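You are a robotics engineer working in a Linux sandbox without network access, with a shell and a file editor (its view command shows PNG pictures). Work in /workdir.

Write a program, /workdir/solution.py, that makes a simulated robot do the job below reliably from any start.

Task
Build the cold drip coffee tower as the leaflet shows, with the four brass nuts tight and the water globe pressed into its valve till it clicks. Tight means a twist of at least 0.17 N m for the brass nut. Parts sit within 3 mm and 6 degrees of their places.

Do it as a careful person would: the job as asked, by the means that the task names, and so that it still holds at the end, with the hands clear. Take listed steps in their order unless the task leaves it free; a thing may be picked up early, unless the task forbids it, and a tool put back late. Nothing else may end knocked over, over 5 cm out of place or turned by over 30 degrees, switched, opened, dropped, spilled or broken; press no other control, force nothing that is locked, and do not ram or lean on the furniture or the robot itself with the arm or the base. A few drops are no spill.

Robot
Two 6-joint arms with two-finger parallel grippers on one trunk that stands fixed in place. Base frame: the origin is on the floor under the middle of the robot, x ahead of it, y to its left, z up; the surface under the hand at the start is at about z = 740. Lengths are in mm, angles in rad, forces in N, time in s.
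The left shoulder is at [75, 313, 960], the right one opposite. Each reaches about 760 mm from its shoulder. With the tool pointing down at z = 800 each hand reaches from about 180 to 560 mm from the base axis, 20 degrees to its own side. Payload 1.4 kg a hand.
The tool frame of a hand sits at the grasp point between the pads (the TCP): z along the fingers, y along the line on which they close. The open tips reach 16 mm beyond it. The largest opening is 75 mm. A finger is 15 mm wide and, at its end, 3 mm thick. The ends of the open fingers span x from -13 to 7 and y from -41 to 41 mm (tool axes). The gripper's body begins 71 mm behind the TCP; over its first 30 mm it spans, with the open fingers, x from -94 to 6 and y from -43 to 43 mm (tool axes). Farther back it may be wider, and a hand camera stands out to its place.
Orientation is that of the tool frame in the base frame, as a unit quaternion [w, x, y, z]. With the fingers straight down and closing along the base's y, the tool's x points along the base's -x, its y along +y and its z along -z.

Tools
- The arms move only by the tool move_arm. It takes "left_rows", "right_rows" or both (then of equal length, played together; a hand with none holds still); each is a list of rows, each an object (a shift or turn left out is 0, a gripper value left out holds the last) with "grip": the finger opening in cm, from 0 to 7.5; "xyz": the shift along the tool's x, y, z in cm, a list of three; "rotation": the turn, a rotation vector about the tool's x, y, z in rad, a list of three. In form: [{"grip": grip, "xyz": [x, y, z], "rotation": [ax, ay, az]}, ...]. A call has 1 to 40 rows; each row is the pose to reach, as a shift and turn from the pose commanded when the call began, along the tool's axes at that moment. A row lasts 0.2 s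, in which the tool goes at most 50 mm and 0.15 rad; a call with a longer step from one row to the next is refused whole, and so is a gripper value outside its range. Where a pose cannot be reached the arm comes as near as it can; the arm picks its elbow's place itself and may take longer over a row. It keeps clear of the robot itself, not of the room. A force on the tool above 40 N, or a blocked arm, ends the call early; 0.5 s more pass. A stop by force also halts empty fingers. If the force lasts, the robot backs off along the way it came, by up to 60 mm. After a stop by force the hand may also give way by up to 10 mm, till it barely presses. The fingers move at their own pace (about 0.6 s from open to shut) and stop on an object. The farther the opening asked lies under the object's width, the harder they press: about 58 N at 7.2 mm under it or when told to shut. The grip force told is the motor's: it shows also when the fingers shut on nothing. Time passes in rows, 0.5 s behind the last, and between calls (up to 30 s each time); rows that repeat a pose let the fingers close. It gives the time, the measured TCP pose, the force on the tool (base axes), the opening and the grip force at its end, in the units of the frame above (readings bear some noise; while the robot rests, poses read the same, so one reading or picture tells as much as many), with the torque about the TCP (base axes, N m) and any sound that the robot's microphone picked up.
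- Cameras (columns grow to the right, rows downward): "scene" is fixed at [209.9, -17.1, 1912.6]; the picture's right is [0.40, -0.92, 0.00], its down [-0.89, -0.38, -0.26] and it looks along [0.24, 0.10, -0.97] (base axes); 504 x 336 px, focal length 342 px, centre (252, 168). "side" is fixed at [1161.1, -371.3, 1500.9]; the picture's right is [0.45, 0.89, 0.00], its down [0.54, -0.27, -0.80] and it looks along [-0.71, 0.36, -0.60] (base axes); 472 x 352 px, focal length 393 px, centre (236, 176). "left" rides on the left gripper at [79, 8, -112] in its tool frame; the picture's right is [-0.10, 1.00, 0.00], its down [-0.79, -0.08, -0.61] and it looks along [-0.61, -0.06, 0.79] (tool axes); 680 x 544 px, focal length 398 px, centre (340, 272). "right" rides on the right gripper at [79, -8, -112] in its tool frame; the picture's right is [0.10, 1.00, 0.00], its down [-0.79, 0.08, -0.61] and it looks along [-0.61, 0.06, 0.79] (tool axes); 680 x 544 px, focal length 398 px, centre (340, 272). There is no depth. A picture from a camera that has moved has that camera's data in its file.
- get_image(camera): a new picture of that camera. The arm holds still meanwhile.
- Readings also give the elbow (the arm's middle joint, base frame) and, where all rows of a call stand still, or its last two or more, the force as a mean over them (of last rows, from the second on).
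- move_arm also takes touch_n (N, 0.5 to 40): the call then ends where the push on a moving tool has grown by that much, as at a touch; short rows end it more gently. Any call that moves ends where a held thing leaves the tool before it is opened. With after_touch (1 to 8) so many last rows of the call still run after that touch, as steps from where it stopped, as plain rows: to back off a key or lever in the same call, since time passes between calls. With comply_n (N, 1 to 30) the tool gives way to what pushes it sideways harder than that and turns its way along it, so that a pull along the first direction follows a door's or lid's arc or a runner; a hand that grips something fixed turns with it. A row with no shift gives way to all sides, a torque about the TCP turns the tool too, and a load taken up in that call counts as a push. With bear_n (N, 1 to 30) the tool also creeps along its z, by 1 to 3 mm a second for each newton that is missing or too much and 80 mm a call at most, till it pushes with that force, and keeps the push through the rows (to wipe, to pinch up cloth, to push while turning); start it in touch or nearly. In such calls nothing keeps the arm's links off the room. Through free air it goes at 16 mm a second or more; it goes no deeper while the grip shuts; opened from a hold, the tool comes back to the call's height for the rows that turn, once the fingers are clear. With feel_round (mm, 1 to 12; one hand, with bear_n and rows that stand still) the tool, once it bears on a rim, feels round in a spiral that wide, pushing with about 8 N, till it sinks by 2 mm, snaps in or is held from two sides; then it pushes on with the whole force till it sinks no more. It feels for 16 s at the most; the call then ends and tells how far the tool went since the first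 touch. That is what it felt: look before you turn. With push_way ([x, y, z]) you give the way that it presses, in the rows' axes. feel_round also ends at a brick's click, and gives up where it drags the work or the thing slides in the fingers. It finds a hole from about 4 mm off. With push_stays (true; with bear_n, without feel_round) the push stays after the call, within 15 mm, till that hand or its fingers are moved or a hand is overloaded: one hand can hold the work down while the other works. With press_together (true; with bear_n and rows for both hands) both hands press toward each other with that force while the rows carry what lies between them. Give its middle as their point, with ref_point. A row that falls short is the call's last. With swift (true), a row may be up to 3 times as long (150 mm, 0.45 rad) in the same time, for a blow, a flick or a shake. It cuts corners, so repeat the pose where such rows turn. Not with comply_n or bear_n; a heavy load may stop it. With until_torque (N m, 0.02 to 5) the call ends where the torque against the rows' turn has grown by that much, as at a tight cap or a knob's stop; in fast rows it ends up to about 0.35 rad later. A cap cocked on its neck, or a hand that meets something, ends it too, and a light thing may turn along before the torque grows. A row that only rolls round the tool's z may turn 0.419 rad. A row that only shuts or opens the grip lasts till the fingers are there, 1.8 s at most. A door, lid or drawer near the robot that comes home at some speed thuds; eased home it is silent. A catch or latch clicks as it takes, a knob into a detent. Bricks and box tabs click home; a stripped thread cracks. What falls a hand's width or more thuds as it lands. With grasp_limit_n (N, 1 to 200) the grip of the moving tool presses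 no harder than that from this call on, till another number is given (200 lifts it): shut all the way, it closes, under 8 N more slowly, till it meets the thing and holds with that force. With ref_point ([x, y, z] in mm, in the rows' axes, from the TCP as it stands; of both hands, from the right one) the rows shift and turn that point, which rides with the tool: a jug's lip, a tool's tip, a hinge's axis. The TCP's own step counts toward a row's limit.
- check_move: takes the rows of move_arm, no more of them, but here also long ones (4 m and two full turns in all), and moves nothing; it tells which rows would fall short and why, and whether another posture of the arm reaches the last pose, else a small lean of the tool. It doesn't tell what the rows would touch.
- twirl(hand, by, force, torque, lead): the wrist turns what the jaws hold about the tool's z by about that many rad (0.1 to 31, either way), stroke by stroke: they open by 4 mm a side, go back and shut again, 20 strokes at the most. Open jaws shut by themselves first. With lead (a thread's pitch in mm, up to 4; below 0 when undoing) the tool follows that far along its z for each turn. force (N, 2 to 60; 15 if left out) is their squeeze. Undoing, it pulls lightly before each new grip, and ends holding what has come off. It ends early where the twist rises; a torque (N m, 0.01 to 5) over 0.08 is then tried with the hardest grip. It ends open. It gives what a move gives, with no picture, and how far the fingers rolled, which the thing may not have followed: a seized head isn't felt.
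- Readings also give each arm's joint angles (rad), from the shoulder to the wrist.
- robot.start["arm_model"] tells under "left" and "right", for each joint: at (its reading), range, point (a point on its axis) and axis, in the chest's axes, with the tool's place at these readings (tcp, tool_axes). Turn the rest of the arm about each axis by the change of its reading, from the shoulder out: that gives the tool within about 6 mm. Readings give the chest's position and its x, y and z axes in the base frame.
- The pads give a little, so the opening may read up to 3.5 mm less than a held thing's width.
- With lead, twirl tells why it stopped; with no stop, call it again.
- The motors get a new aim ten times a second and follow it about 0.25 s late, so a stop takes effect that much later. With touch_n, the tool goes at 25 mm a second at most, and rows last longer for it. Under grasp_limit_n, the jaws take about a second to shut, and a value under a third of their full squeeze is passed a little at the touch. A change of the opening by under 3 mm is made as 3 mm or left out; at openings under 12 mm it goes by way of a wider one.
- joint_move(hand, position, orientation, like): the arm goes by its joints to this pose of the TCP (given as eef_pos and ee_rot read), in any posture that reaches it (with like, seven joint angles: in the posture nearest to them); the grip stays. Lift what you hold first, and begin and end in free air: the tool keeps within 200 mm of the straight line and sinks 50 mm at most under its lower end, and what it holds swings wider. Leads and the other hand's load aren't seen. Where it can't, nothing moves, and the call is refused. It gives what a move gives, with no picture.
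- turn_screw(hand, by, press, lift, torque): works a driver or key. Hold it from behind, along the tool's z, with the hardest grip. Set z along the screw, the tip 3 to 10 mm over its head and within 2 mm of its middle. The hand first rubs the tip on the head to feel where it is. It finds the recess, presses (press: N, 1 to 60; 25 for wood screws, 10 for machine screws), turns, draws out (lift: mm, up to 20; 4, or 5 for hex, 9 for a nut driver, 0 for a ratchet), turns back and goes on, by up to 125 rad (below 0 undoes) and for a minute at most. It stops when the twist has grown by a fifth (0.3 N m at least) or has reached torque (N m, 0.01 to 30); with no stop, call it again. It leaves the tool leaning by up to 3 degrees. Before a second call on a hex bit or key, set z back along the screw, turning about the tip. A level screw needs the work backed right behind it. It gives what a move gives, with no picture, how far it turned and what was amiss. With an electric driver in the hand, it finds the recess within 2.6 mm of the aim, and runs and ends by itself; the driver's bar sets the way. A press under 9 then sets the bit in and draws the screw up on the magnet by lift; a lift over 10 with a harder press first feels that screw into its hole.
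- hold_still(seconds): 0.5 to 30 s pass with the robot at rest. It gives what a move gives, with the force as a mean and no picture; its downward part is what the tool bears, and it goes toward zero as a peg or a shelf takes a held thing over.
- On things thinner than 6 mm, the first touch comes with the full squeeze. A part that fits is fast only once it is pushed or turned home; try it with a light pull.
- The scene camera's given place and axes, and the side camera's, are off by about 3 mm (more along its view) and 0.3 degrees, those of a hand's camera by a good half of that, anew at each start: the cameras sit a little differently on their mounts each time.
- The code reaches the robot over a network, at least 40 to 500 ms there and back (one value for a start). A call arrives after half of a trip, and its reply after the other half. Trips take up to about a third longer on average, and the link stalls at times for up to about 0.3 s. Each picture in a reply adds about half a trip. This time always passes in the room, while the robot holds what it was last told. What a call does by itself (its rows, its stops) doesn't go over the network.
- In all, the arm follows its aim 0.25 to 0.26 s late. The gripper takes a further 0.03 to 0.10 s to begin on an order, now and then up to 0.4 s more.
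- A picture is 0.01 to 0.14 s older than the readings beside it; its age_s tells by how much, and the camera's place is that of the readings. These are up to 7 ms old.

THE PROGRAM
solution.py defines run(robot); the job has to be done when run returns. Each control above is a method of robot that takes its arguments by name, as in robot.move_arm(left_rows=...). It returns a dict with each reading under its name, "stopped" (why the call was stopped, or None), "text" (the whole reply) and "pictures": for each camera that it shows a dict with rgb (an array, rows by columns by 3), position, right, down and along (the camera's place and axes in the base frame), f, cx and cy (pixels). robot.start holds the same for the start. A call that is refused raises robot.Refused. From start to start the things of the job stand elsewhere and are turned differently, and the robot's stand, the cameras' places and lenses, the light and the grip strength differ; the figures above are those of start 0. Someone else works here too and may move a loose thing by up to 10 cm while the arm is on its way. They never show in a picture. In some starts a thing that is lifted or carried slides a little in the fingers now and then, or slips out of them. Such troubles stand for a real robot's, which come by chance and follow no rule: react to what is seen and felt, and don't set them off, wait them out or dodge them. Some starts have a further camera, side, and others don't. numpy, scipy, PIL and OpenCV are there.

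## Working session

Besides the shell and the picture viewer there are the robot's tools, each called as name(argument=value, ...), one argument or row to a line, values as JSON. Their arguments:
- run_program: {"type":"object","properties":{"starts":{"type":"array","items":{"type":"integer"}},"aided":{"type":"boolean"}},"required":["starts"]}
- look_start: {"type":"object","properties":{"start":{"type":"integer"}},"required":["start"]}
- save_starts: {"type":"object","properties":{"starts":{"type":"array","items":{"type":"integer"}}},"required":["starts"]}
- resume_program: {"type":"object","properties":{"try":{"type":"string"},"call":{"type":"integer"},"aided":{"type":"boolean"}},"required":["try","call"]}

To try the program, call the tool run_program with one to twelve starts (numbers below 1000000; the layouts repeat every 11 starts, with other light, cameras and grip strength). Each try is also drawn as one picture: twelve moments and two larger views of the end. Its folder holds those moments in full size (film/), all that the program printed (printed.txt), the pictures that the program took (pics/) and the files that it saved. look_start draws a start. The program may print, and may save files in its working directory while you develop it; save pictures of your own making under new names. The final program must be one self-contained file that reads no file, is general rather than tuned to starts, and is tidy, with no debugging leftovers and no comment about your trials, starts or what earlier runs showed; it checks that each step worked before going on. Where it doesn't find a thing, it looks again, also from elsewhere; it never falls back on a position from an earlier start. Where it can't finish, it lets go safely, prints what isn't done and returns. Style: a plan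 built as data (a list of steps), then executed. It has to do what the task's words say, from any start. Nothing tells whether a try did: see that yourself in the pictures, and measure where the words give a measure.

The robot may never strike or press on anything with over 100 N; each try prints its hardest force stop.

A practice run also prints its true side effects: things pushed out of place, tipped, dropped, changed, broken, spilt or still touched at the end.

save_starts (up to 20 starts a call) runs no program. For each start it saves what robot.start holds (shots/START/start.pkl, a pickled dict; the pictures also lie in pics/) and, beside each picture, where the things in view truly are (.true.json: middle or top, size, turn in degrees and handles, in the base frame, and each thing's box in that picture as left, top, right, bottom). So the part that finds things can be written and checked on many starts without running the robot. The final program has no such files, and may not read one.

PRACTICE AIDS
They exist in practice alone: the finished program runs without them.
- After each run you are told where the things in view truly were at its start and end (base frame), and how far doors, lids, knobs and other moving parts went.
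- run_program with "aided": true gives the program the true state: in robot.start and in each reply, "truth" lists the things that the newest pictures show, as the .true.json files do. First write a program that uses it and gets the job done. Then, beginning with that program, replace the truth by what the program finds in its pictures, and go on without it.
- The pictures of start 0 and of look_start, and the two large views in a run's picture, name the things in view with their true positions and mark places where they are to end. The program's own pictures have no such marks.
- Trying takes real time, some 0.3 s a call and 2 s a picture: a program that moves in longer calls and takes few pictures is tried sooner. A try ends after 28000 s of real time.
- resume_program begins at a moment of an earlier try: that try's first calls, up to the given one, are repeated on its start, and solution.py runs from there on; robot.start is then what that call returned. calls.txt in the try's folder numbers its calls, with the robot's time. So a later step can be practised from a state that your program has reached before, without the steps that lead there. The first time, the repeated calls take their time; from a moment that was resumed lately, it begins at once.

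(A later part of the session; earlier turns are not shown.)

```bash
cd /workdir && ls -la . src dev runs | head -120 && wc -l src/*.py dev/*.py
```

```text
.:
total 96
drwxr-xr-x  9 agent agent  4096 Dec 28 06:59 .
drwxr-xr-x 22 root  root   4096 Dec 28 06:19 ..
drwxr-xr-x  3 agent agent  4096 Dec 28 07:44 dev
drwxr-xr-x  2 agent agent  4096 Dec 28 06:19 pics
drwxr-xr-x 31 agent agent  4096 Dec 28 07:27 runs
drwxr-xr-x 13 agent agent  4096 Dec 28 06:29 shots
-rw-r--r--  1 agent agent 56721 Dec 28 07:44 solution.py
drwxr-xr-x  2 agent agent  4096 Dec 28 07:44 src
drwxr-xr-x  3 agent agent  4096 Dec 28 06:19 start0
drwxr-xr-x  2 agent agent  4096 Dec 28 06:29 v

dev:
total 236
drwxr-xr-x 3 agent agent  4096 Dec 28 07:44 .
drwxr-xr-x 9 agent agent  4096 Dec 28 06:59 ..
drwxr-xr-x 2 agent agent  4096 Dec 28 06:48 __pycache__
-rw-r--r-- 1 agent agent  3054 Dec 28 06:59 an.py
-rwxr-xr-x 1 agent agent   437 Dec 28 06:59 build.py
-rw-r--r-- 1 agent agent  1295 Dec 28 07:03 cal.py
-rw-r--r-- 1 agent agent  2887 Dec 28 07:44 common.py
-rw-r--r-- 1 agent agent 53223 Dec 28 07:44 core.py
-rw-r--r-- 1 agent agent 56559 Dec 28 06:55 err.pkl
-rw-r--r-- 1 agent agent 52222 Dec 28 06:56 err2.pkl
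-rw-r--r-- 1 agent agent  1388 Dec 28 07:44 fake.py
-rw-r--r-- 1 agent agent  1092 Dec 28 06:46 geo.py
-rw-r--r-- 1 agent agent  2746 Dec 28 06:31 kin.py
-rw-r--r-- 1 agent agent  1070 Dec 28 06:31 kin0.py
-rwxr-xr-x 1 agent agent   817 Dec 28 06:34 m.py
-rw-r--r-- 1 agent agent  2266 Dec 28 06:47 rec.py
-rw-r--r-- 1 agent agent   255 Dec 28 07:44 t.py
-rw-r--r-- 1 agent agent  6339 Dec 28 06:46 vis.py
-rw-r--r-- 1 agent agent  2052 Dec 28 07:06 x1.py
-rw-r--r-- 1 agent agent  2481 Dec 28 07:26 x2.py
-rw-r--r-- 1 agent agent   609 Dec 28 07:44 x3.py

runs:
total 124
drwxr-xr-x 31 agent agent 4096 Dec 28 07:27 .
drwxr-xr-x  9 agent agent 4096 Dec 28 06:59 ..
drwxr-xr-x  3 agent agent 4096 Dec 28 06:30 002_start5
drwxr-xr-x  4 agent agent 4096 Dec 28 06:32 003_start0
drwxr-xr-x  4 agent agent 4096 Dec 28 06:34 004_start0
drwxr-xr-x  4 agent agent 4096 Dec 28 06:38 005_start0
drwxr-xr-x  4 agent agent 4096 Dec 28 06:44 006_start0
drwxr-xr-x  4 agent agent 4096 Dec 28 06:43 006_start3
drwxr-xr-x  4 agent agent 4096 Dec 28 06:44 006_start4
drwxr-xr-x  4 agent agent 4096 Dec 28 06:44 006_start6
drwxr-xr-x  4 agent agent 4096 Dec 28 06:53 007_start0
drwxr-xr-x  4 agent agent 4096 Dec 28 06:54 007_start6
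drwxr-xr-x  4 agent agent 4096 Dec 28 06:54 007_start7
drwxr-xr-x  4 agent agent 4096 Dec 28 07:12 008_start0
drwxr-xr-x  4 agent agent 4096 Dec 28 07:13 008_start1
drwxr-xr-x  4 agent agent 4096 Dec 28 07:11 008_start10
drwxr-xr-x  4 agent agent 4096 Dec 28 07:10 008_start2
drwxr-xr-x  4 agent agent 4096 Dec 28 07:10 008_start3
drwxr-xr-x  4 agent agent 4096 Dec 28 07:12 008_start4
drwxr-xr-x  4 agent agent 4096 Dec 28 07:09 008_start5
drwxr-xr-x  4 agent agent 4096 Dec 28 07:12 008_start6
drwxr-xr-x  4 agent agent 4096 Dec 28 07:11 008_start7
drwxr-xr-x  4 agent agent 4096 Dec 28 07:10 008_start8
drwxr-xr-x  4 agent agent 4096 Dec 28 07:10 008_start9
drwxr-xr-x  4 agent agent 4096 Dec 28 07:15 009_start0
drwxr-xr-x  4 agent agent 4096 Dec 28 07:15 009_start4
drwxr-xr-x  4 agent agent 4096 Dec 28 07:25 010_start0
drwxr-xr-x  4 agent agent 4096 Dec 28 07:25 010_start4
drwxr-xr-x  4 agent agent 4096 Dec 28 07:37 011_start0
drwxr-xr-x  4 agent agent 4096 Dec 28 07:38 011_start4
drwxr-xr-x  4 agent agent 4096 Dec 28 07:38 011_start7

src:
total 76
drwxr-xr-x 2 agent agent  4096 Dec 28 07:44 .
drwxr-xr-x 9 agent agent  4096 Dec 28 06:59 ..
-rw-r--r-- 1 agent agent  4757 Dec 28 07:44 a_geom.py
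-rw-r--r-- 1 agent agent  5084 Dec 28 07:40 b_shape.py
-rw-r--r-- 1 agent agent  7523 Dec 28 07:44 c_parts.py
-rw-r--r-- 1 agent agent 11097 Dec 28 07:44 d_view.py
-rw-r--r-- 1 agent agent  6015 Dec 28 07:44 e_world.py
-rw-r--r-- 1 agent agent 10433 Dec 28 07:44 f_arm.py
-rw-r--r-- 1 agent agent  4394 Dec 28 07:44 g_room.py
-rw-r--r-- 1 agent agent  3920 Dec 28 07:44 h_find.py
   151 src/a_geom.py
   122 src/b_shape.py
   158 src/c_parts.py
   190 src/d_view.py
   151 src/e_world.py
   197 src/f_arm.py
    82 src/g_room.py
    71 src/h_find.py
    57 dev/an.py
     8 dev/build.py
    21 dev/cal.py
    50 dev/common.py
  1122 dev/core.py
    21 dev/fake.py
    27 dev/geo.py
    47 dev/kin.py
    24 dev/kin0.py
    15 dev/m.py
    42 dev/rec.py
     5 dev/t.py
   110 dev/vis.py
    31 dev/x1.py
    34 dev/x2.py
    13 dev/x3.py
  2749 total
```

```bash
cd /workdir && cat src/a_geom.py src/b_shape.py src/c_parts.py
```

```text
"""Builds the cold drip coffee tower.

Every part is known by its shape and is tracked by its edges in the pictures. One Kalman filter
holds the places of the parts together with the errors of the arms and cameras, so each look
also calibrates the hand that took it. PLAN, at the end of the file, lists the leaflet's steps.
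Lengths are in mm and angles in rad; a pose is a 4 x 4 matrix.
"""
import itertools
from dataclasses import dataclass

import cv2
import numpy as np
from scipy.sparse.csgraph import dijkstra
from scipy.spatial import ConvexHull
from scipy.spatial.transform import Rotation

TABLE = 740.0
UP = np.array([0.0, 0.0, 1.0])


class Trouble(Exception):
    """A step did not come out as it should."""


# ---------------------------------------------------------------------------------- geometry

def rx(a):
    c, s = np.cos(a), np.sin(a)
    return np.array([[1, 0, 0], [0, c, -s], [0, s, c]])


def ry(a):
    c, s = np.cos(a), np.sin(a)
    return np.array([[c, 0, s], [0, 1, 0], [-s, 0, c]])


def rz(a):
    c, s = np.cos(a), np.sin(a)
    return np.array([[c, -s, 0], [s, c, 0], [0, 0, 1]])


def pose(R, p):
    T = np.eye(4)
    T[:3, :3], T[:3, 3] = R, p
    return T


def at(x, y, z, yaw=0.0):
    return pose(rz(yaw), (x, y, z))


def inv(T):
    return pose(T[:3, :3].T, -T[:3, :3].T @ T[:3, 3])


def exp(x):
    """The pose of a shift and a rotation vector."""
    return pose(cv2.Rodrigues(np.array(x[3:], float))[0], x[:3])


def log(T):
    return np.r_[T[:3, 3], Rotation.from_matrix(T[:3, :3]).as_rotvec()]


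def adjoint(T):
    """Carries a small shift and turn from the frame T into the frame that T is given in."""
    R, p = T[:3, :3], T[:3, 3]
    return np.block([[R, np.cross(p, R.T).T], [np.zeros((3, 3)), R]])


def apply(T, points):
    return np.asarray(points) @ T[:3, :3].T + T[:3, 3]


def shifted(T, by):
    return pose(T[:3, :3], T[:3, 3] + by)


def unit(v):
    return v / np.maximum(np.linalg.norm(v, axis=-1, keepdims=True), 1e-9)


def wrap(a, period=2 * np.pi):
    return (a + period / 2) % period - period / 2


def yaw_of(T):
    return np.arctan2(T[1, 0] - T[0, 1], T[0, 0] + T[1, 1])


def lean_of(T):
    return np.arccos(np.clip(T[2, 2], -1, 1))


def hand_pose(point, heading, tilt):
    """A hand with level jaws whose fingers lean from straight down towards the heading."""
    return pose(rz(heading) @ ry(np.pi - tilt), point)


# -------------------------------------------------------------------------------- kinematics

SIDE = {"left": -1.0, "right": 1.0}
JOINT_LOW = np.array([-2.583, -1.536, 0.035, -1.536, 0.035, -2.059])
JOINT_HIGH = np.array([3.019, 2.059, 3.054, 1.536, 3.107, 2.059])
UPPER_ARM, FOREARM, WRIST, HAND = 264.0, np.array([-60.0, 0, 245]), 74.0, np.array([44.0, 0, 166.3])


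def shoulder(side):
    return np.array([60.0, -300 * SIDE[side], 960.0])


def frames(side, q):
    """The frames of the six links, each at its joint, and of the tool."""
    s, out = SIDE[side], []
    R, p = np.eye(3), shoulder(side)
    for step, turn in (((0, 0, 0), rz(s * q[0])), ((20, 0, 0), ry(q[1])), ((0, 0, UPPER_ARM), ry(q[2])),
                       (FOREARM, ry(q[3])), ((0, 0, WRIST), rx(s * (q[4] - np.pi / 2))),
                       ((0, 0, 0), rz(s * q[5])), (HAND, np.eye(3))):
        p, R = p + R @ step, R @ turn
        out.append(pose(R, p))
    return out


def forward(side, q):
    return frames(side, q)[-1]


def screws(side, q):
    """How the tool moves with each joint, as columns of shift (at the origin) and turn."""
    s, F = SIDE[side], frames(side, q)
    axes = np.array([s * F[0][:3, 2], F[1][:3, 1], F[2][:3, 1], F[3][:3, 1], s * F[4][:3, 0], s * F[5][:3, 2]])
    return np.c_[np.cross([T[:3, 3] for T in F[:6]], axes), axes].T


def inverse(side, T):
    """The joints for a tool pose, and the room (rad) that they leave to their limits and to full stretch."""
    s, fore = SIDE[side], np.linalg.norm(FOREARM)
    wrist = T[:3, 3] - T[:3, :3] @ HAND - shoulder(side)
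    swing = np.arctan2(wrist[1], wrist[0])
    M = rz(-swing) @ T[:3, :3]
    pitch = wrap(np.arctan2(M[0, 2], M[2, 2]) - 2.1) + 2.1
    out, up = np.hypot(wrist[0], wrist[1]) - 20 - WRIST * np.sin(pitch), wrist[2] - WRIST * np.cos(pitch)
    cosine = (out ** 2 + up ** 2 - UPPER_ARM ** 2 - fore ** 2) / (2 * UPPER_ARM * fore)
    bend = np.arccos(np.clip(cosine, -1, 1))
    q2 = np.arctan2(out, up) - np.arctan2(fore * np.sin(bend), UPPER_ARM + fore * np.cos(bend))
    q3 = bend + np.arctan2(-FOREARM[0], FOREARM[2])
    q = np.array([s * swing, q2, q3, pitch - q2 - q3, np.pi / 2 - s * np.arcsin(np.clip(M[1, 2], -1, 1)),
                  s * np.arctan2(M[1, 0], M[1, 1])])
    return q, min(np.min(q - JOINT_LOW), np.min(JOINT_HIGH - q), 1.2 * (0.99 - cosine))


# ------------------------------------------------------------------------------------ shapes

def circle(r, z, n=36):
    a = np.arange(n) * 2 * np.pi / n
    return np.c_[r * np.cos(a), r * np.sin(a), np.full(n, float(z))]


def rectangle(a, b, z, r=0.0):
    """The corners of an a by b rectangle at height z, rounded with radius r."""
    return np.array([[sx * (a / 2 - r) + r * np.cos(t + k * np.pi / 2), sy * (b / 2 - r) + r * np.sin(t + k * np.pi / 2), z]
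                     for k, (sx, sy) in enumerate(((1, 1), (-1, 1), (-1, -1), (1, -1)))
                     for t in (np.linspace(0, np.pi / 2, 5) if r else [0])])


def fence(a, b, z=0.0):
    """Points all along the sides of an a by b rectangle."""
    corners = rectangle(a, b, z)
    return np.vstack([np.linspace(p, q, 5)[1:] for p, q in zip(corners, np.roll(corners, 1, 0))])


def square(a, z):
    return rectangle(a, a, z)


def lathe(*profile, n=36):
    """The corners of a turned part whose profile is given as radius, height, radius, height ..."""
    return np.vstack([circle(r, z, n) for r, z in zip(profile[::2], profile[1::2])])


def box(x, y, z):
    return np.array(list(itertools.product(x, y, z)), float)


class Solid:
    """A convex lump: its faces as planes, a ball around it, and points spread over its skin."""

    def __init__(self, corners, opaque=True):
        self.hull, self.opaque = ConvexHull(corners), opaque
        planes = self.hull.equations
        self.planes = planes[np.unique(np.round(planes, 3), axis=0, return_index=True)[1]]
        self.middle = (corners.min(0) + corners.max(0)) / 2
        self.radius = np.linalg.norm(corners - self.middle, axis=1).max()

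    def skin(self, spacing):
        points = [self.hull.points[self.hull.vertices]]
        for corners in self.hull.points[self.hull.simplices]:
            n = int(np.linalg.norm(corners - np.roll(corners, 1, 0), axis=1).max() / spacing * 2) + 1
            points.append(np.array([(i, j, n - i - j) for i in range(n + 1) for j in range(n + 1 - i)]) @ corners / n)
        points = np.vstack(points)
        return points[np.unique(np.round(points / spacing), axis=0, return_index=True)[1]]

    def distance(self, points):
        """A lower bound of each point's distance; negative inside."""
        return (points @ self.planes[:, :3].T + self.planes[:, 3]).max(1)

    def hides(self, eye, points):
        towards = (points - eye) @ self.planes[:, :3].T
        t = -(self.planes[:, :3] @ eye + self.planes[:, 3] + 0.5) / np.where(np.abs(towards) < 1e-9, 1e-9, towards)
        return np.where(towards < 0, t, 0).max(1) < np.where(towards >= 0, t, 1).min(1)


class Shape:
    """Convex solids, and samples along the edges that a camera can find.

    A sample is a point, its edge's direction, the normals of the two faces that meet there, and
    whether the edge is a crease, which shows also where it is not part of the outline.
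    """

    def __init__(self, step=3.0, spacing=9.0):
        self.step, self.spacing, self.edges, self.solids, self._skin = step, spacing, np.zeros((0, 13)), [], None
        self.paints, self.period = [], 0.0

    def edge(self, a, b, first=UP, second=UP, crease=True):
        n = max(1, round(np.linalg.norm(b - a) / self.step))
        samples = [np.r_[a + (b - a) * (i + 0.5) / n, unit(b - a), first, second, crease] for i in range(n)]
        self.edges = np.vstack([self.edges] + samples)
        return self

    def rim(self, loop, facing=UP):
        """A closed edge that is seen from one side; from all sides if it faces nowhere."""
        for a, b in zip(loop, np.roll(loop, -1, 0)):
            self.edge(a, b, facing, facing)
        return self

    def lump(self, *loops, opaque=True):
        """A solid whose edges are not looked for."""
        self.solids.append(Solid(np.vstack(loops), opaque))
        return self

    def outline(self, *loops, creases=True, where=lambda a, b: True):
        hull = ConvexHull(np.vstack(loops))
        normals = hull.equations[:, :3]
        for i, corners in enumerate(hull.simplices):
            for k, j in enumerate(hull.neighbors[i]):
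                a, b = hull.points[np.delete(corners, k)]
                if j > i and normals[i] @ normals[j] < 0.99999 and where(a, b):
                    self.edge(a, b, normals[i], normals[j], creases and normals[i] @ normals[j] < 0.8)
        return self

    def solid(self, *loops, opaque=True, **options):
        return self.lump(*loops, opaque=opaque).outline(*loops, **options)

    def paint(self, colour, *points):
        """Level points at which a colour shows from above."""
        self.paints.append((colour, np.vstack(points)))
        return self

    def repeats(self, period):
        """The turn after which the shape looks the same; it is 0 for a round one."""
        self.period = period
        return self

    def skin(self):
        if self._skin is None:
            self._skin = np.vstack([solid.skin(self.spacing) for solid in self.solids])
        return self._skin


def upright_edges(a, b):
    return abs(a[2] - b[2]) > 0.1


# ------------------------------------------------------------------------------------- parts
# A part's origin is the middle of the face on which it rests.

CORNERS = [np.array([x, y, 0.0]) for x in (70, -70) for y in (45, -45)]
SLOTS = (75, 25, -25, -75)

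# Mean and spread of the logarithms of brightness, red over green and blue over green, against the table's.
COLOURS = {"table": ((-0.08, 0.0, 0.0), (0.22, 0.04, 0.04)), "stone": ((-0.4, 0.08, 0.18), (0.25, 0.05, 0.05)),
           "brown": ((-0.5, 0.39, -0.1), (0.35, 0.06, 0.07)), "wood": ((-0.05, 0.25, -0.17), (0.22, 0.05, 0.08)),
           "brass": ((-0.3, 0.33, -0.8), (0.5, 0.13, 0.27)), "amber": ((-0.45, 0.22, -0.27), (0.22, 0.07, 0.13)),
           "white": ((0.45, 0.11, 0.11), (0.15, 0.05, 0.05)), "glass": ((0.07, 0.02, 0.11), (0.15, 0.04, 0.035))}


def base_shape():
    shape = Shape().solid(rectangle(174, 124, 0, 5.75), rectangle(174, 124, 24, 5.75))
    shape.outline(lathe(45.15, 24, 45.15, 30.25)).rim(circle(40.05, 24))
    for corner in CORNERS:
        shape.rim(square(11.1, 23.5) + corner)
    return shape.paint("stone", fence(160, 110, 24), circle(25, 24, 6)).paint("table", fence(200, 150)).repeats(np.pi)


def shelf_shape():
    shape = Shape().solid(rectangle(170, 120, 0, 6), rectangle(170, 120, 12, 6)).rim(circle(22.1, 12))
    for corner in CORNERS:
        shape.rim(square(14.75, 12) + corner)
    shape.paint("brown", fence(160, 110, 12), circle(32, 12, 8)).paint("table", circle(10, 0, 6))
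    return shape.paint("table", fence(186, 136)).repeats(np.pi)


def dark_pillar_shape():
    shape = Shape().solid(square(20, 0), square(20, 120))
    shape.solid(square(11, 120), square(11, 143), square(6.5, 146))
    return shape.solid(square(11, 0), square(11, -11), square(6.5, -14)).repeats(np.pi / 2)


def pale_pillar_shape():
    shape = Shape().solid(square(20, 0), square(20, 110))
    return shape.solid(square(11, 110), square(11, 118)).solid(lathe(3, 118, 3, 132, n=12)).repeats(np.pi / 2)


def pillar_rack_shape():
    shape = Shape().solid(rectangle(190, 90, 0, 6), rectangle(190, 90, 19, 6))
    shape.paint("wood", fence(180, 80, 19)).paint("table", fence(224, 124)).paint("wood", box(SLOTS, (25,), (115,)))
    return shape.paint("brown", box(SLOTS, (-25,), (100,))).paint("brown", box(SLOTS, (-25,), (140,))).repeats(2 * np.pi)


def glass_rack_shape():
    shape = Shape().solid(rectangle(244, 72, 0, 6), rectangle(244, 72, 40, 6))
    shape.paint("wood", box((-114, -45, -25, 25), (-29, 29), (40,))).paint("brass", circle(19, 46, 8))
    return shape.paint("glass", circle(35, 78, 12) + (82, 0, 0)).paint("table", fence(280, 110)).repeats(2 * np.pi)


def carafe_shape():
    shape = Shape().solid(lathe(39, 0, 39, 45, 22.5, 70)).solid(lathe(22.5, 70, 22.5, 90))
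    return shape.paint("amber", circle(31, 40, 12), circle(12, 40, 4)).paint("table", circle(54, 35, 12))


def cup_shape():
    shape = Shape().solid(lathe(27, 0, 27, 62), opaque=False).solid(lathe(27.3, 43, 27.3, 56))
    return shape.solid(lathe(19, 0, 19, -10, 4, -30), opaque=False)


def filter_shape():
    shape = Shape().solid(lathe(23.5, 0, 23.5, 4)).solid(lathe(2.5, 4, 2.5, 60, n=12))
    return shape.solid(lathe(6.5, 60, 6.5, 74, 4.5, 76, n=16)).paint("white", circle(16, 4, 12)).paint("table", circle(32, 0, 12))


def valve_shape():
    shape = Shape().solid(lathe(25, 0, 25, 4)).solid(lathe(17, 4, 17, 22)).solid(lathe(19, 0, 19, -10, 4, -28))
    return shape.solid(apply(pose(ry(np.pi / 2), (0, 0, 14)), lathe(6, 24, 6, 29, n=16))).repeats(2 * np.pi)


def globe_shape():
    shape = Shape().solid(lathe(12, 0, 42, 20, 42, 48, 25, 67), opaque=False).solid(lathe(25, 67, 25, 85), opaque=False)
    return shape.solid(lathe(12, 0, 12, -18), opaque=False)


def lid_shape():
    shape = Shape().solid(lathe(28, 8, 28, 12)).solid(lathe(8, 12, 8, 30, 6, 32, n=20)).solid(lathe(21, 0, 21, 8))
    return shape.paint("brown", circle(21, 12, 12)).paint("brass", circle(3, 26, 4)).paint("table", circle(38, 6, 12))


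def nut_shape():
    shape = Shape().solid(lathe(13, 0, 13, 10)).lump(lathe(10, 10, 7, 14, 2, 16))
    return shape.paint("brass", circle(7, 9, 8)).paint("table", circle(22, 4, 12))


@dataclass
class Kind:
    """What is known of a kind of part.

    A grip is a point of the part, the point of the tool that goes there, the part's width at it,
    and the heading of the hand in the part's frame (None: any). Entry is how far above its seat
    the part first meets what takes it.
    """
    shape: Shape
    weight: float = 0.0
    grips: tuple = ()
    tilts: tuple = (30, 37, 44, 51)
    play: float = 9.0
    entry: float = 0.0
    landmark: bool = False
    least: float = 0.45


TIPS, PADS = np.array([2.0, 0, 12]), np.array([-2.0, 0, 3])
QUARTERS = [k * np.pi / 2 for k in range(4)]
STEEP = (30, 37, 44, 51, 58, 65, 72, 80, 88)

KINDS = {
    "base": Kind(base_shape(), landmark=True),
    "pillar rack": Kind(pillar_rack_shape(), landmark=True, least=0.4),
    "glass rack": Kind(glass_rack_shape(), landmark=True, least=0.4),
    "carafe": Kind(carafe_shape(), 1.2, [((0, 0, 79), TIPS, 45, None)], entry=6.3),
    "dark pillar": Kind(dark_pillar_shape(), 0.35, [((0, 0, z), PADS, 20, a) for z in (98, 108) for a in QUARTERS],
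                        play=5.5, entry=14, landmark=True),
    "pale pillar": Kind(pale_pillar_shape(), 0.3, [((0, 0, z), PADS, 20, a) for z in (85, 97) for a in QUARTERS],
                        play=5.5, entry=14, landmark=True, least=0.4),
    "shelf": Kind(shelf_shape(), 1.6, [((0, y, 8), TIPS, 40, a) for y in (-40, 40) for a in (0, np.pi)],
                  tilts=(10, 16, 23, 30, 37, 44, 51), entry=26, landmark=True),
    "cup": Kind(cup_shape(), 0.7, [((0, 0, 50), PADS, 54, None)], STEEP, entry=30, least=0.35),
    "filter": Kind(filter_shape(), 0.3, [((0, 0, 68), TIPS, 13, None)], entry=58),
    "nut": Kind(nut_shape(), 0.4, [((0, 0, 7.7), TIPS, 26, None)], entry=10),
    "valve": Kind(valve_shape(), 1.5, [((6, 0, 13), TIPS, 46, a) for a in (np.pi / 2, -np.pi / 2)], STEEP, entry=28),
    "globe": Kind(globe_shape(), 1.5, [((0, 0, 74), TIPS, 50, None)], STEEP[3:], entry=18, least=0.35),
    "lid": Kind(lid_shape(), 0.4, [((0, 0, 22), TIPS, 16, None)], (44, 48, 52, 56), entry=8),
}


def finger_shape(s):
    """A finger of the shut hand in the tool frame; s is the sign of its side."""
    def cut(z, back, thick):
        return box((back, 4), (0, s * thick), (z,))
    shape = Shape(spacing=7.0).lump(cut(16.5, -4, 2.5), cut(-8, -19, 9))
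    return shape.lump(cut(-8, -19, 9), cut(-44, -51, 23), cut(-58, -68, 27)).lump(cut(-56, -72, 27), cut(-68, -92, 27))


def palm_shape(side):
    shape = Shape(spacing=14.0).lump(box((-94, 6), (-43, 43), (-62, -84))).lump(box((-92, -70), (-15, 15), (-84, -112)))
    shape.lump(lathe(29, -84, 29, -190, n=12) + (-44, 0, 0)).lump(apply(mount(side), box((-13, 13), (-13, 13), (-25, -1))))
    return shape.lump(box((70, -20), (-10, 10), (-116, -126)))


def wrist_shape():
    return Shape(spacing=24.0).lump(box((-105, 35), (-36, 36), (40, 106))).lump(box((-36, 36), (-45, 45), (-36, 40)))


def link_shape(start, end):
    return Shape(spacing=30.0).lump(box((-38, 38), (-42, 42), (-36, 36)) + start, box((-34, 34), (-40, 40), (0,)) + end)


def mount(side):
    """Where a hand's camera sits in the tool frame."""
    s = SIDE[side]
    axes = np.array([[0.098 * s, 0.995, 0], [-0.787, 0.077 * s, -0.612], [-0.609, 0.06 * s, 0.791]]).T
    return pose(Rotation.from_matrix(axes).as_matrix(), (79, -7.6 * s, -112))
```

```bash
cd /workdir && cat src/d_view.py src/e_world.py
```

```text
# ---------------------------------------------------------------------------------- pictures

class View:
    """One picture. Poses called X give a shape in the frame of the camera that took it."""

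    def __init__(self, picture):
        self.rgb, self.f = picture["rgb"], picture["f"]
        self.centre = np.array([picture["cx"], picture["cy"]]) - 0.5
        self.size = np.array(self.rgb.shape[1::-1])
        self.image = cv2.GaussianBlur(16 * np.sqrt(self.rgb.astype(np.float32) + 8), (0, 0), 0.7)
        gx, gy = cv2.Sobel(self.image, -1, 1, 0) / 8, cv2.Sobel(self.image, -1, 0, 1) / 8
        xx, yy, xy = (gx * gx).sum(2), (gy * gy).sum(2), (gx * gy).sum(2)
        self.grain = np.dstack([xx - yy, 2 * xy]) / (xx + yy + 9)[..., None]
        self._blurred, self._tone = {}, None

    def project(self, points):
        return points[..., :2] / np.maximum(points[..., 2:], 1) * self.f + self.centre

    def inside(self, pixels, border=3):
        return ((pixels > border) & (pixels < self.size - 1 - border)).all(-1)

    def visible(self, shape, X, screens=()):
        """The shape's edge samples that are in sight. Screens are solids with their poses."""
        eye = inv(X)[:3, 3]
        edges = shape.edges
        first, second = (np.sum((edges[:, :3] - eye) * edges[:, k:k + 3], 1) < 1e-9 for k in (6, 9))
        edges = edges[(first ^ second) | ((edges[:, 12] > 0) & (first | second))]
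        points = apply(X, edges[:, :3])
        keep = (points[:, 2] > 20) & self.inside(self.project(points))
        edges, points = edges[keep], points[keep]
        for solid, Y in [(solid, X) for solid in shape.solids if solid.opaque] + list(screens):
            rays, middle = unit(points), apply(Y, solid.middle)
            near = middle @ middle - (rays @ middle) ** 2 < solid.radius ** 2
            if near.any():
                back = inv(Y)
                near[near] = solid.hides(back[:3, 3], apply(back, points[near]))
                edges, points = edges[~near], points[~near]
        return edges

    def trace(self, edges, X):
        """The pixels of edge samples and the directions across them."""
        points = apply(X, edges[:, :3])
        pixels = self.project(points)
        along = self.project(points + 0.1 * edges[:, 3:6] @ X[:3, :3].T) - pixels
        return pixels, unit(along[:, ::-1] * (1, -1))

    def slopes(self, points, directions, X):
        """How far the shape's points move along these picture directions with a shift and turn of X."""
        P = apply(X, points)
        G = (np.c_[directions, -np.sum(directions * P[:, :2], 1) / P[:, 2]] * self.f / P[:, 2:]) @ X[:3, :3]
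        return np.c_[G, np.cross(points, G)]

    def scan(self, pixels, across, reach, blur):
        """How well the edges suit the picture at every shift within reach."""
        if (reach, blur) not in self._blurred:
            grain = cv2.GaussianBlur(self.grain, (0, 0), blur) * blur ** 0.5
            self._blurred[reach, blur] = [np.pad(grain[..., k], reach) for k in (0, 1)]
        straight, slant = self._blurred[reach, blur]
        total = np.zeros((2 * reach + 1, 2 * reach + 1), np.float32)
        for (u, v), (a, b) in zip(np.round(pixels).astype(int), across.astype(np.float32)):
            window = np.s_[v:v + 2 * reach + 1, u:u + 2 * reach + 1]
            total += straight[window] * (a * a - b * b) + slant[window] * (2 * a * b)
        return total / len(pixels)

    def colours(self, pixels, image=None):
        pixels = np.atleast_2d(pixels).astype(np.float32)
        grid = pixels if pixels.ndim == 3 else pixels[None]
        out = cv2.remap(self.image if image is None else image, grid[..., 0], grid[..., 1], cv2.INTER_LINEAR,
                        borderMode=cv2.BORDER_REPLICATE)
        return out if pixels.ndim == 3 else out[0]

    def match(self, pixels, across, reach):
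        """For each sample, the way to the likeliest edge across it, and that edge's strength (0 to 1)."""
        steps = np.arange(-reach - 1, reach + 1.1, 0.5)
        line = pixels[:, None] + across[:, None] * steps[:, None]
        along = (across[:, ::-1] * (1, -1))[:, None]
        profile = sum(self.colours(line + k * along) for k in (-1.2, 0, 1.2)) / 3
        slope = np.linalg.norm(profile[:, 2:] - profile[:, :-2], axis=2)
        before, here, after, steps = slope[:, :-2], slope[:, 1:-1], slope[:, 2:], steps[2:-2]
        merit = np.where((here >= before) & (here > after), here / (here + 6), 0) * np.exp(-0.8 * (steps / reach) ** 2)
        best = np.arange(len(pixels)), merit.argmax(1)
        before, here, after = before[best], here[best], after[best]
        way = steps[best[1]] + 0.25 * (before - after) / np.minimum(before - 2 * here + after, -1e-6)
        found = merit[best] > 0
        return np.where(found, way, 0), np.where(found, here ** 2 / (here ** 2 + 9), 0)

    def refine(self, shape, X, expected, spread, screens, reaches):
        """Fits X to the edges, held back by the covariance of the expected pose."""
        prior = np.linalg.inv(spread)
        for reach in reaches:
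            edges = self.visible(shape, X, screens)
            if len(edges) < MIN_SAMPLES:
                return None
            pixels, across = self.trace(edges, X)
            way, strength = self.match(pixels, across, reach)
            found = pixels + across * way[:, None]
            for _ in range(4):
                miss = np.sum((found - self.project(apply(X, edges[:, :3]))) * across, 1)
                J = self.slopes(edges[:, :3], across, X)
                weight = strength / (1 + (miss / (0.35 * reach)) ** 2) ** 2
                info, pull = J.T @ (J * weight[:, None]), J.T @ (weight * miss)
                step = np.linalg.solve(info + prior, pull - prior @ log(inv(expected) @ X))
                X = X @ exp(step)
        offset = log(inv(expected) @ X)
        return Fit(X, float(np.mean(strength * np.exp(-miss ** 2))), edges[:, :3], info,
                   pull + info @ (offset - step), float(offset @ prior @ offset))

    def search(self, shape, expected, spread, screens):
        """The best fit of a shape around its expected pose, as far out as the covariance allows."""
        edges = self.visible(shape, expected, screens)
        seen = edges if len(edges) >= MIN_SAMPLES else shape.edges
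        middle, root = seen[:, :3].mean(0), np.linalg.cholesky(spread)
        if apply(expected, middle)[2] < 20:
            return None
        G = self.slopes(np.array([middle, middle]), np.eye(2), expected)
        across = self.trace(seen, expected)[1]
        warp = np.sqrt(np.mean(np.sum(((self.slopes(seen[:, :3], across, expected) - across @ G) @ root) ** 2, 1)))
        shift = G @ spread @ G.T + 0.25 * np.eye(2)
        drift = np.sqrt(np.linalg.eigvalsh(shift)[1])
        reach, blur = int(np.clip(3.5 * drift + 2, 5, 30)), 1.0 if warp < 1.5 else 2.0
        grid = np.stack(np.meshgrid(*[np.arange(-reach, reach + 1)] * 2), -1)
        gain = spread @ G.T @ np.linalg.inv(shift)
        rng, starts = np.random.default_rng(0), []
        for k in range(int(np.clip(2 * warp ** 2 + (drift / 5) ** 2, 1, 160))):
            x = root @ rng.normal(size=6) * min(k, 1)
            X = expected @ exp(x)
            sample = self.visible(shape, X, screens)
            if len(sample) < max(MIN_SAMPLES, 0.4 * len(edges)):
                continue
            shifts = grid + G @ x
            merit = self.scan(*self.trace(sample[::len(sample) // 200 + 1], X), reach, blur)
            merit = merit - 0.004 * np.sum(shifts @ np.linalg.inv(shift) * shifts, -1)
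            way = grid[np.unravel_index(merit.argmax(), merit.shape)]
            slope = self.slopes(np.array([middle, middle]), np.eye(2), X)
            starts.append((merit.max(), X @ exp(gain @ np.linalg.solve(slope @ gain, way))))
        starts = [X for _, X in sorted(starts, key=lambda start: -start[0])[:4]]
        fits = [self.refine(shape, X, expected, spread, screens, (6, 4, 3, 2, 2) if warp > 1 else (3, 2, 2))
                for X in starts]
        return max(filter(None, fits), key=lambda fit: fit.score - 0.004 * fit.surprise, default=None)

    def colour_map(self, colour, camera, xs, ys, z):
        """How much the picture looks like a colour at a level grid of points in the room."""
        back = inv(camera)
        if self._tone is None:
            tone = np.log(self.rgb.astype(np.float32) + 4)
            tone = np.dstack([tone.mean(2), tone[..., 0] - tone[..., 1], tone[..., 2] - tone[..., 1]])
            table = apply(back, box(np.arange(330, 800, 10), np.arange(-550, 550, 10), (TABLE,)))
            table = self.colours(self.project(table[(table[:, 2] > 20) & self.inside(self.project(table))]), tone)
            self._tone = tone - np.median(table[table[:, 1] <= np.percentile(table[:, 1], 40)], 0)
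        mean, sigma = COLOURS[colour]
        likeness = 1 / (1 + (np.sum(((self._tone - mean) / sigma) ** 2, 2) / 7) ** 2)
        grid = apply(back, np.stack(np.meshgrid(xs, ys, z, indexing="ij"), -1)[:, :, 0])
        pixels = self.project(grid)
        return self.colours(pixels, likeness.astype(np.float32)) * (self.inside(pixels) & (grid[..., 2] > 20))

    def table_edge(self, camera):
        """The x of the table's near edge."""
        xs = np.arange(150, 550, 2.0)
        green = self.colour_map("table", camera, xs, np.arange(-200, 200, 5.0), TABLE).mean(1)
        return xs[np.argmin(np.cumsum(green - 0.35))]

    def sweep(self, shape, camera, middle, reach, cell=2.5):
        """Poses on the table, within reach of the middle, at which a shape's colours show: the best first."""
        rim = int(max(np.linalg.norm(points[:, :2], axis=1).max() for _, points in shape.paints) / cell) + 2
        xs, ys = (m + cell * np.arange(-int(r / cell) - rim, int(r / cell) + rim + 1) for m, r in zip(middle, reach))
        layers = [self.colour_map(colour, camera, xs, ys, TABLE + points[0, 2]) for colour, points in shape.paints]
        n, m = len(xs) - 2 * rim, len(ys) - 2 * rim
        best, turns = np.zeros((n, m)), np.zeros((n, m))
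        for yaw in np.arange(0, shape.period + 1e-3, np.pi / 36):
            merit = 1.0
            for layer, (_, points) in zip(layers, shape.paints):
                cells = np.round((points @ rz(yaw).T)[:, :2] / cell).astype(int) + rim
                merit = merit * sum(layer[i:i + n, j:j + m] for i, j in cells) / len(cells)
            turns[merit > best] = yaw
            best = np.maximum(best, merit)
        peaks = np.argwhere((best == cv2.dilate(best, np.ones((11, 11)))) & (best > 0.3 ** len(layers)))
        return sorted(((best[i, j] ** (1 / len(layers)), at(xs[i + rim], ys[j + rim], TABLE, turns[i, j])) for i, j in peaks),
                      key=lambda found: -found[0])


MIN_SAMPLES = 14


class Fit:
    """A shape found in a picture: its pose, the share of its edges that matched, and what that tells."""

    def __init__(self, X, score, points, info, pull, surprise):
        self.X, self.score, self.points, self.info, self.pull, self.surprise = X, score, points, info, pull, surprise


# -------------------------------------------------------------------- what is where: the filter

class Belief:
    """An error-state Kalman filter over everything whose pose is uncertain."""

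    def __init__(self):
        self.P, self.members = np.zeros((0, 0)), []

    def enrol(self, member, sigma):
        n = len(self.P)
        self.P = np.pad(self.P, (0, len(sigma)))
        self.members.append(member)
        span = slice(n, n + len(sigma))
        self.reset(span, np.diag(np.square(sigma)))
        return span

    def reset(self, span, covariance):
        self.P[span, :] = self.P[:, span] = 0
        self.P[span, span] = covariance

    def loosen(self, span, sigma):
        self.P[span, span] += np.diag(np.square(sigma))

    def update(self, H, info, pull, floor):
        """Takes in a measurement of H x given in information form; floor is its least covariance."""
        spread = H @ self.P @ H.T + floor
        gain = self.P @ H.T @ np.linalg.inv(np.eye(len(H)) + info @ spread)
        change = gain @ pull
        self.P = self.P - gain @ info @ H @ self.P
        self.P = (self.P + self.P.T) / 2
        for member in self.members:
            member.correct(change[member.span])


class Body:
    """A rigid thing, posed in the frame of what carries it (None: the room)."""

    def __init__(self, belief, name, shape, carrier, T, sigma):
        self.belief, self.name, self.shape, self.carrier, self.T = belief, name, shape, carrier, T
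        self.span = belief.enrol(self, sigma)

    def pose(self):
        return self.carrier.pose() @ self.T if self.carrier else self.T

    def jacobian(self):
        H = self.carrier.jacobian() if self.carrier else np.zeros((6, len(self.belief.P)))
        H[:, self.span] += adjoint(self.pose())
        return H

    def correct(self, change):
        self.T = self.T @ exp(change)

    def put(self, carrier, T, sigma, axes=np.eye(4)):
        """Hands the body to a carrier. Sigma is meant in a frame that is given in the body's own."""
        self.carrier, self.T = carrier, T
        self.belief.reset(self.span, adjoint(axes) @ np.diag(np.square(sigma)) @ adjoint(axes).T)

    def loosen(self, shift, turn):
        """Allows for the body having slid and turned on its support."""
        self.belief.loosen(self.span, (shift, shift, 0, 0, 0, turn))

    def rides_on(self, other):
        return self is other or (isinstance(self.carrier, Body) and self.carrier.rides_on(other)) or self.carrier is other


class ArmModel:
    """Where an arm truly is for its readings: joint offsets, play, sag, and the seat of its shoulder."""

    OFFSET = np.array([0.015, 0.015, 0.02, 0.06, 0.04, 0.025])
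    PLAY = np.array([0.0015, 0.0015, 0.002, 0.003, 0.003, 0.004])
    SAG = np.array([0.0, 0.006, 0.008, 0.012, 0.012, 0.0])
    SEAT = np.array([14.0, 10.0, 8.0, 0.006, 0.006, 0.001])

    def __init__(self, belief, side):
        self.belief, self.side, self.errors = belief, side, np.zeros(24)
        self.span = belief.enrol(self, np.r_[self.OFFSET, self.PLAY, self.SAG, self.SEAT])
        self.q = None

    def correct(self, change):
        self.errors += change

    def moved_to(self, q):
        """New readings; what was learnt about the play fades with the way that the joints have gone."""
        if self.q is not None:
            keep = np.exp(-np.abs(q - self.q) / 0.25 - np.linalg.norm(q - self.q) / 0.8)
            play, P = slice(self.span.start + 6, self.span.start + 12), self.belief.P
            self.errors[6:12] *= keep
            P[play, :] *= keep[:, None]
            P[:, play] *= keep
            self.belief.loosen(play, self.PLAY * np.sqrt(1 - keep ** 2))
        self.q = q

    def levers(self, q):
        """The lever of the hand's weight about each joint, in units of 300 mm."""
        S, hand = screws(self.side, q), apply(forward(self.side, q), -0.5 * HAND)
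        return -(S[:3].T + np.cross(S[3:].T, hand))[:, 2] / 300

    def joint_errors(self, q):
        return self.errors[:6] + self.errors[6:12] + self.errors[12:18] * self.levers(q)

    def seat(self):
        T = pose(np.eye(3), shoulder(self.side))
        return T @ exp(self.errors[18:]) @ inv(T)

    def frames(self, q=None):
        q = self.q if q is None else q
        seat = self.seat()
        return [seat @ T for T in frames(self.side, q + self.joint_errors(q))]

    def pose(self, q=None):
        return self.frames(q)[-1]

    def jacobian(self):
        S = adjoint(self.seat()) @ screws(self.side, self.q + self.joint_errors(self.q))
        H = np.zeros((6, len(self.belief.P)))
        H[:, self.span] = np.c_[S, S, S * self.levers(self.q), adjoint(self.seat() @ pose(np.eye(3), shoulder(self.side)))]
        return H

    def solve(self, T):
        """The readings at which the tool is truly at T, and the room that is left there."""
        q, room = inverse(self.side, inv(self.seat()) @ T)
        reading = q - self.joint_errors(q)
        return reading, min(room, inverse(self.side, forward(self.side, reading))[1])


def report(*what):
    pass


def note(*what):
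    pass


def observe(view, camera, body, screens):
    """Looks for a body in a view and, if it is found, lets the filter learn from it."""
    belief, W = body.belief, body.pose()
    expected = inv(camera.pose()) @ W
    H = adjoint(inv(W)) @ (body.jacobian() - camera.jacobian())
    floor = np.diag(np.square([0.12, 0.12, 0.12, 0.001, 0.001, 0.001]))
    fit = view.search(body.shape, expected, H @ belief.P @ H.T + floor, screens)
    report(view, camera, body, fit, screens)
    if fit is None or fit.score < body.kind.least or fit.surprise > 40:
        return None
    middle = fit.points.mean(0)
    ray, size = middle - inv(fit.X)[:3, 3], np.sqrt(np.linalg.eigvalsh(np.cov(fit.points.T))[1])
    depth = np.r_[ray * np.linalg.norm(ray) / view.f * 0.15 / size, 0, 0, 0]
    share = min(1.0, 60 / len(fit.points))
    belief.update(H, fit.info * share, fit.pull * share, floor + np.outer(depth, depth))
    return fit
```

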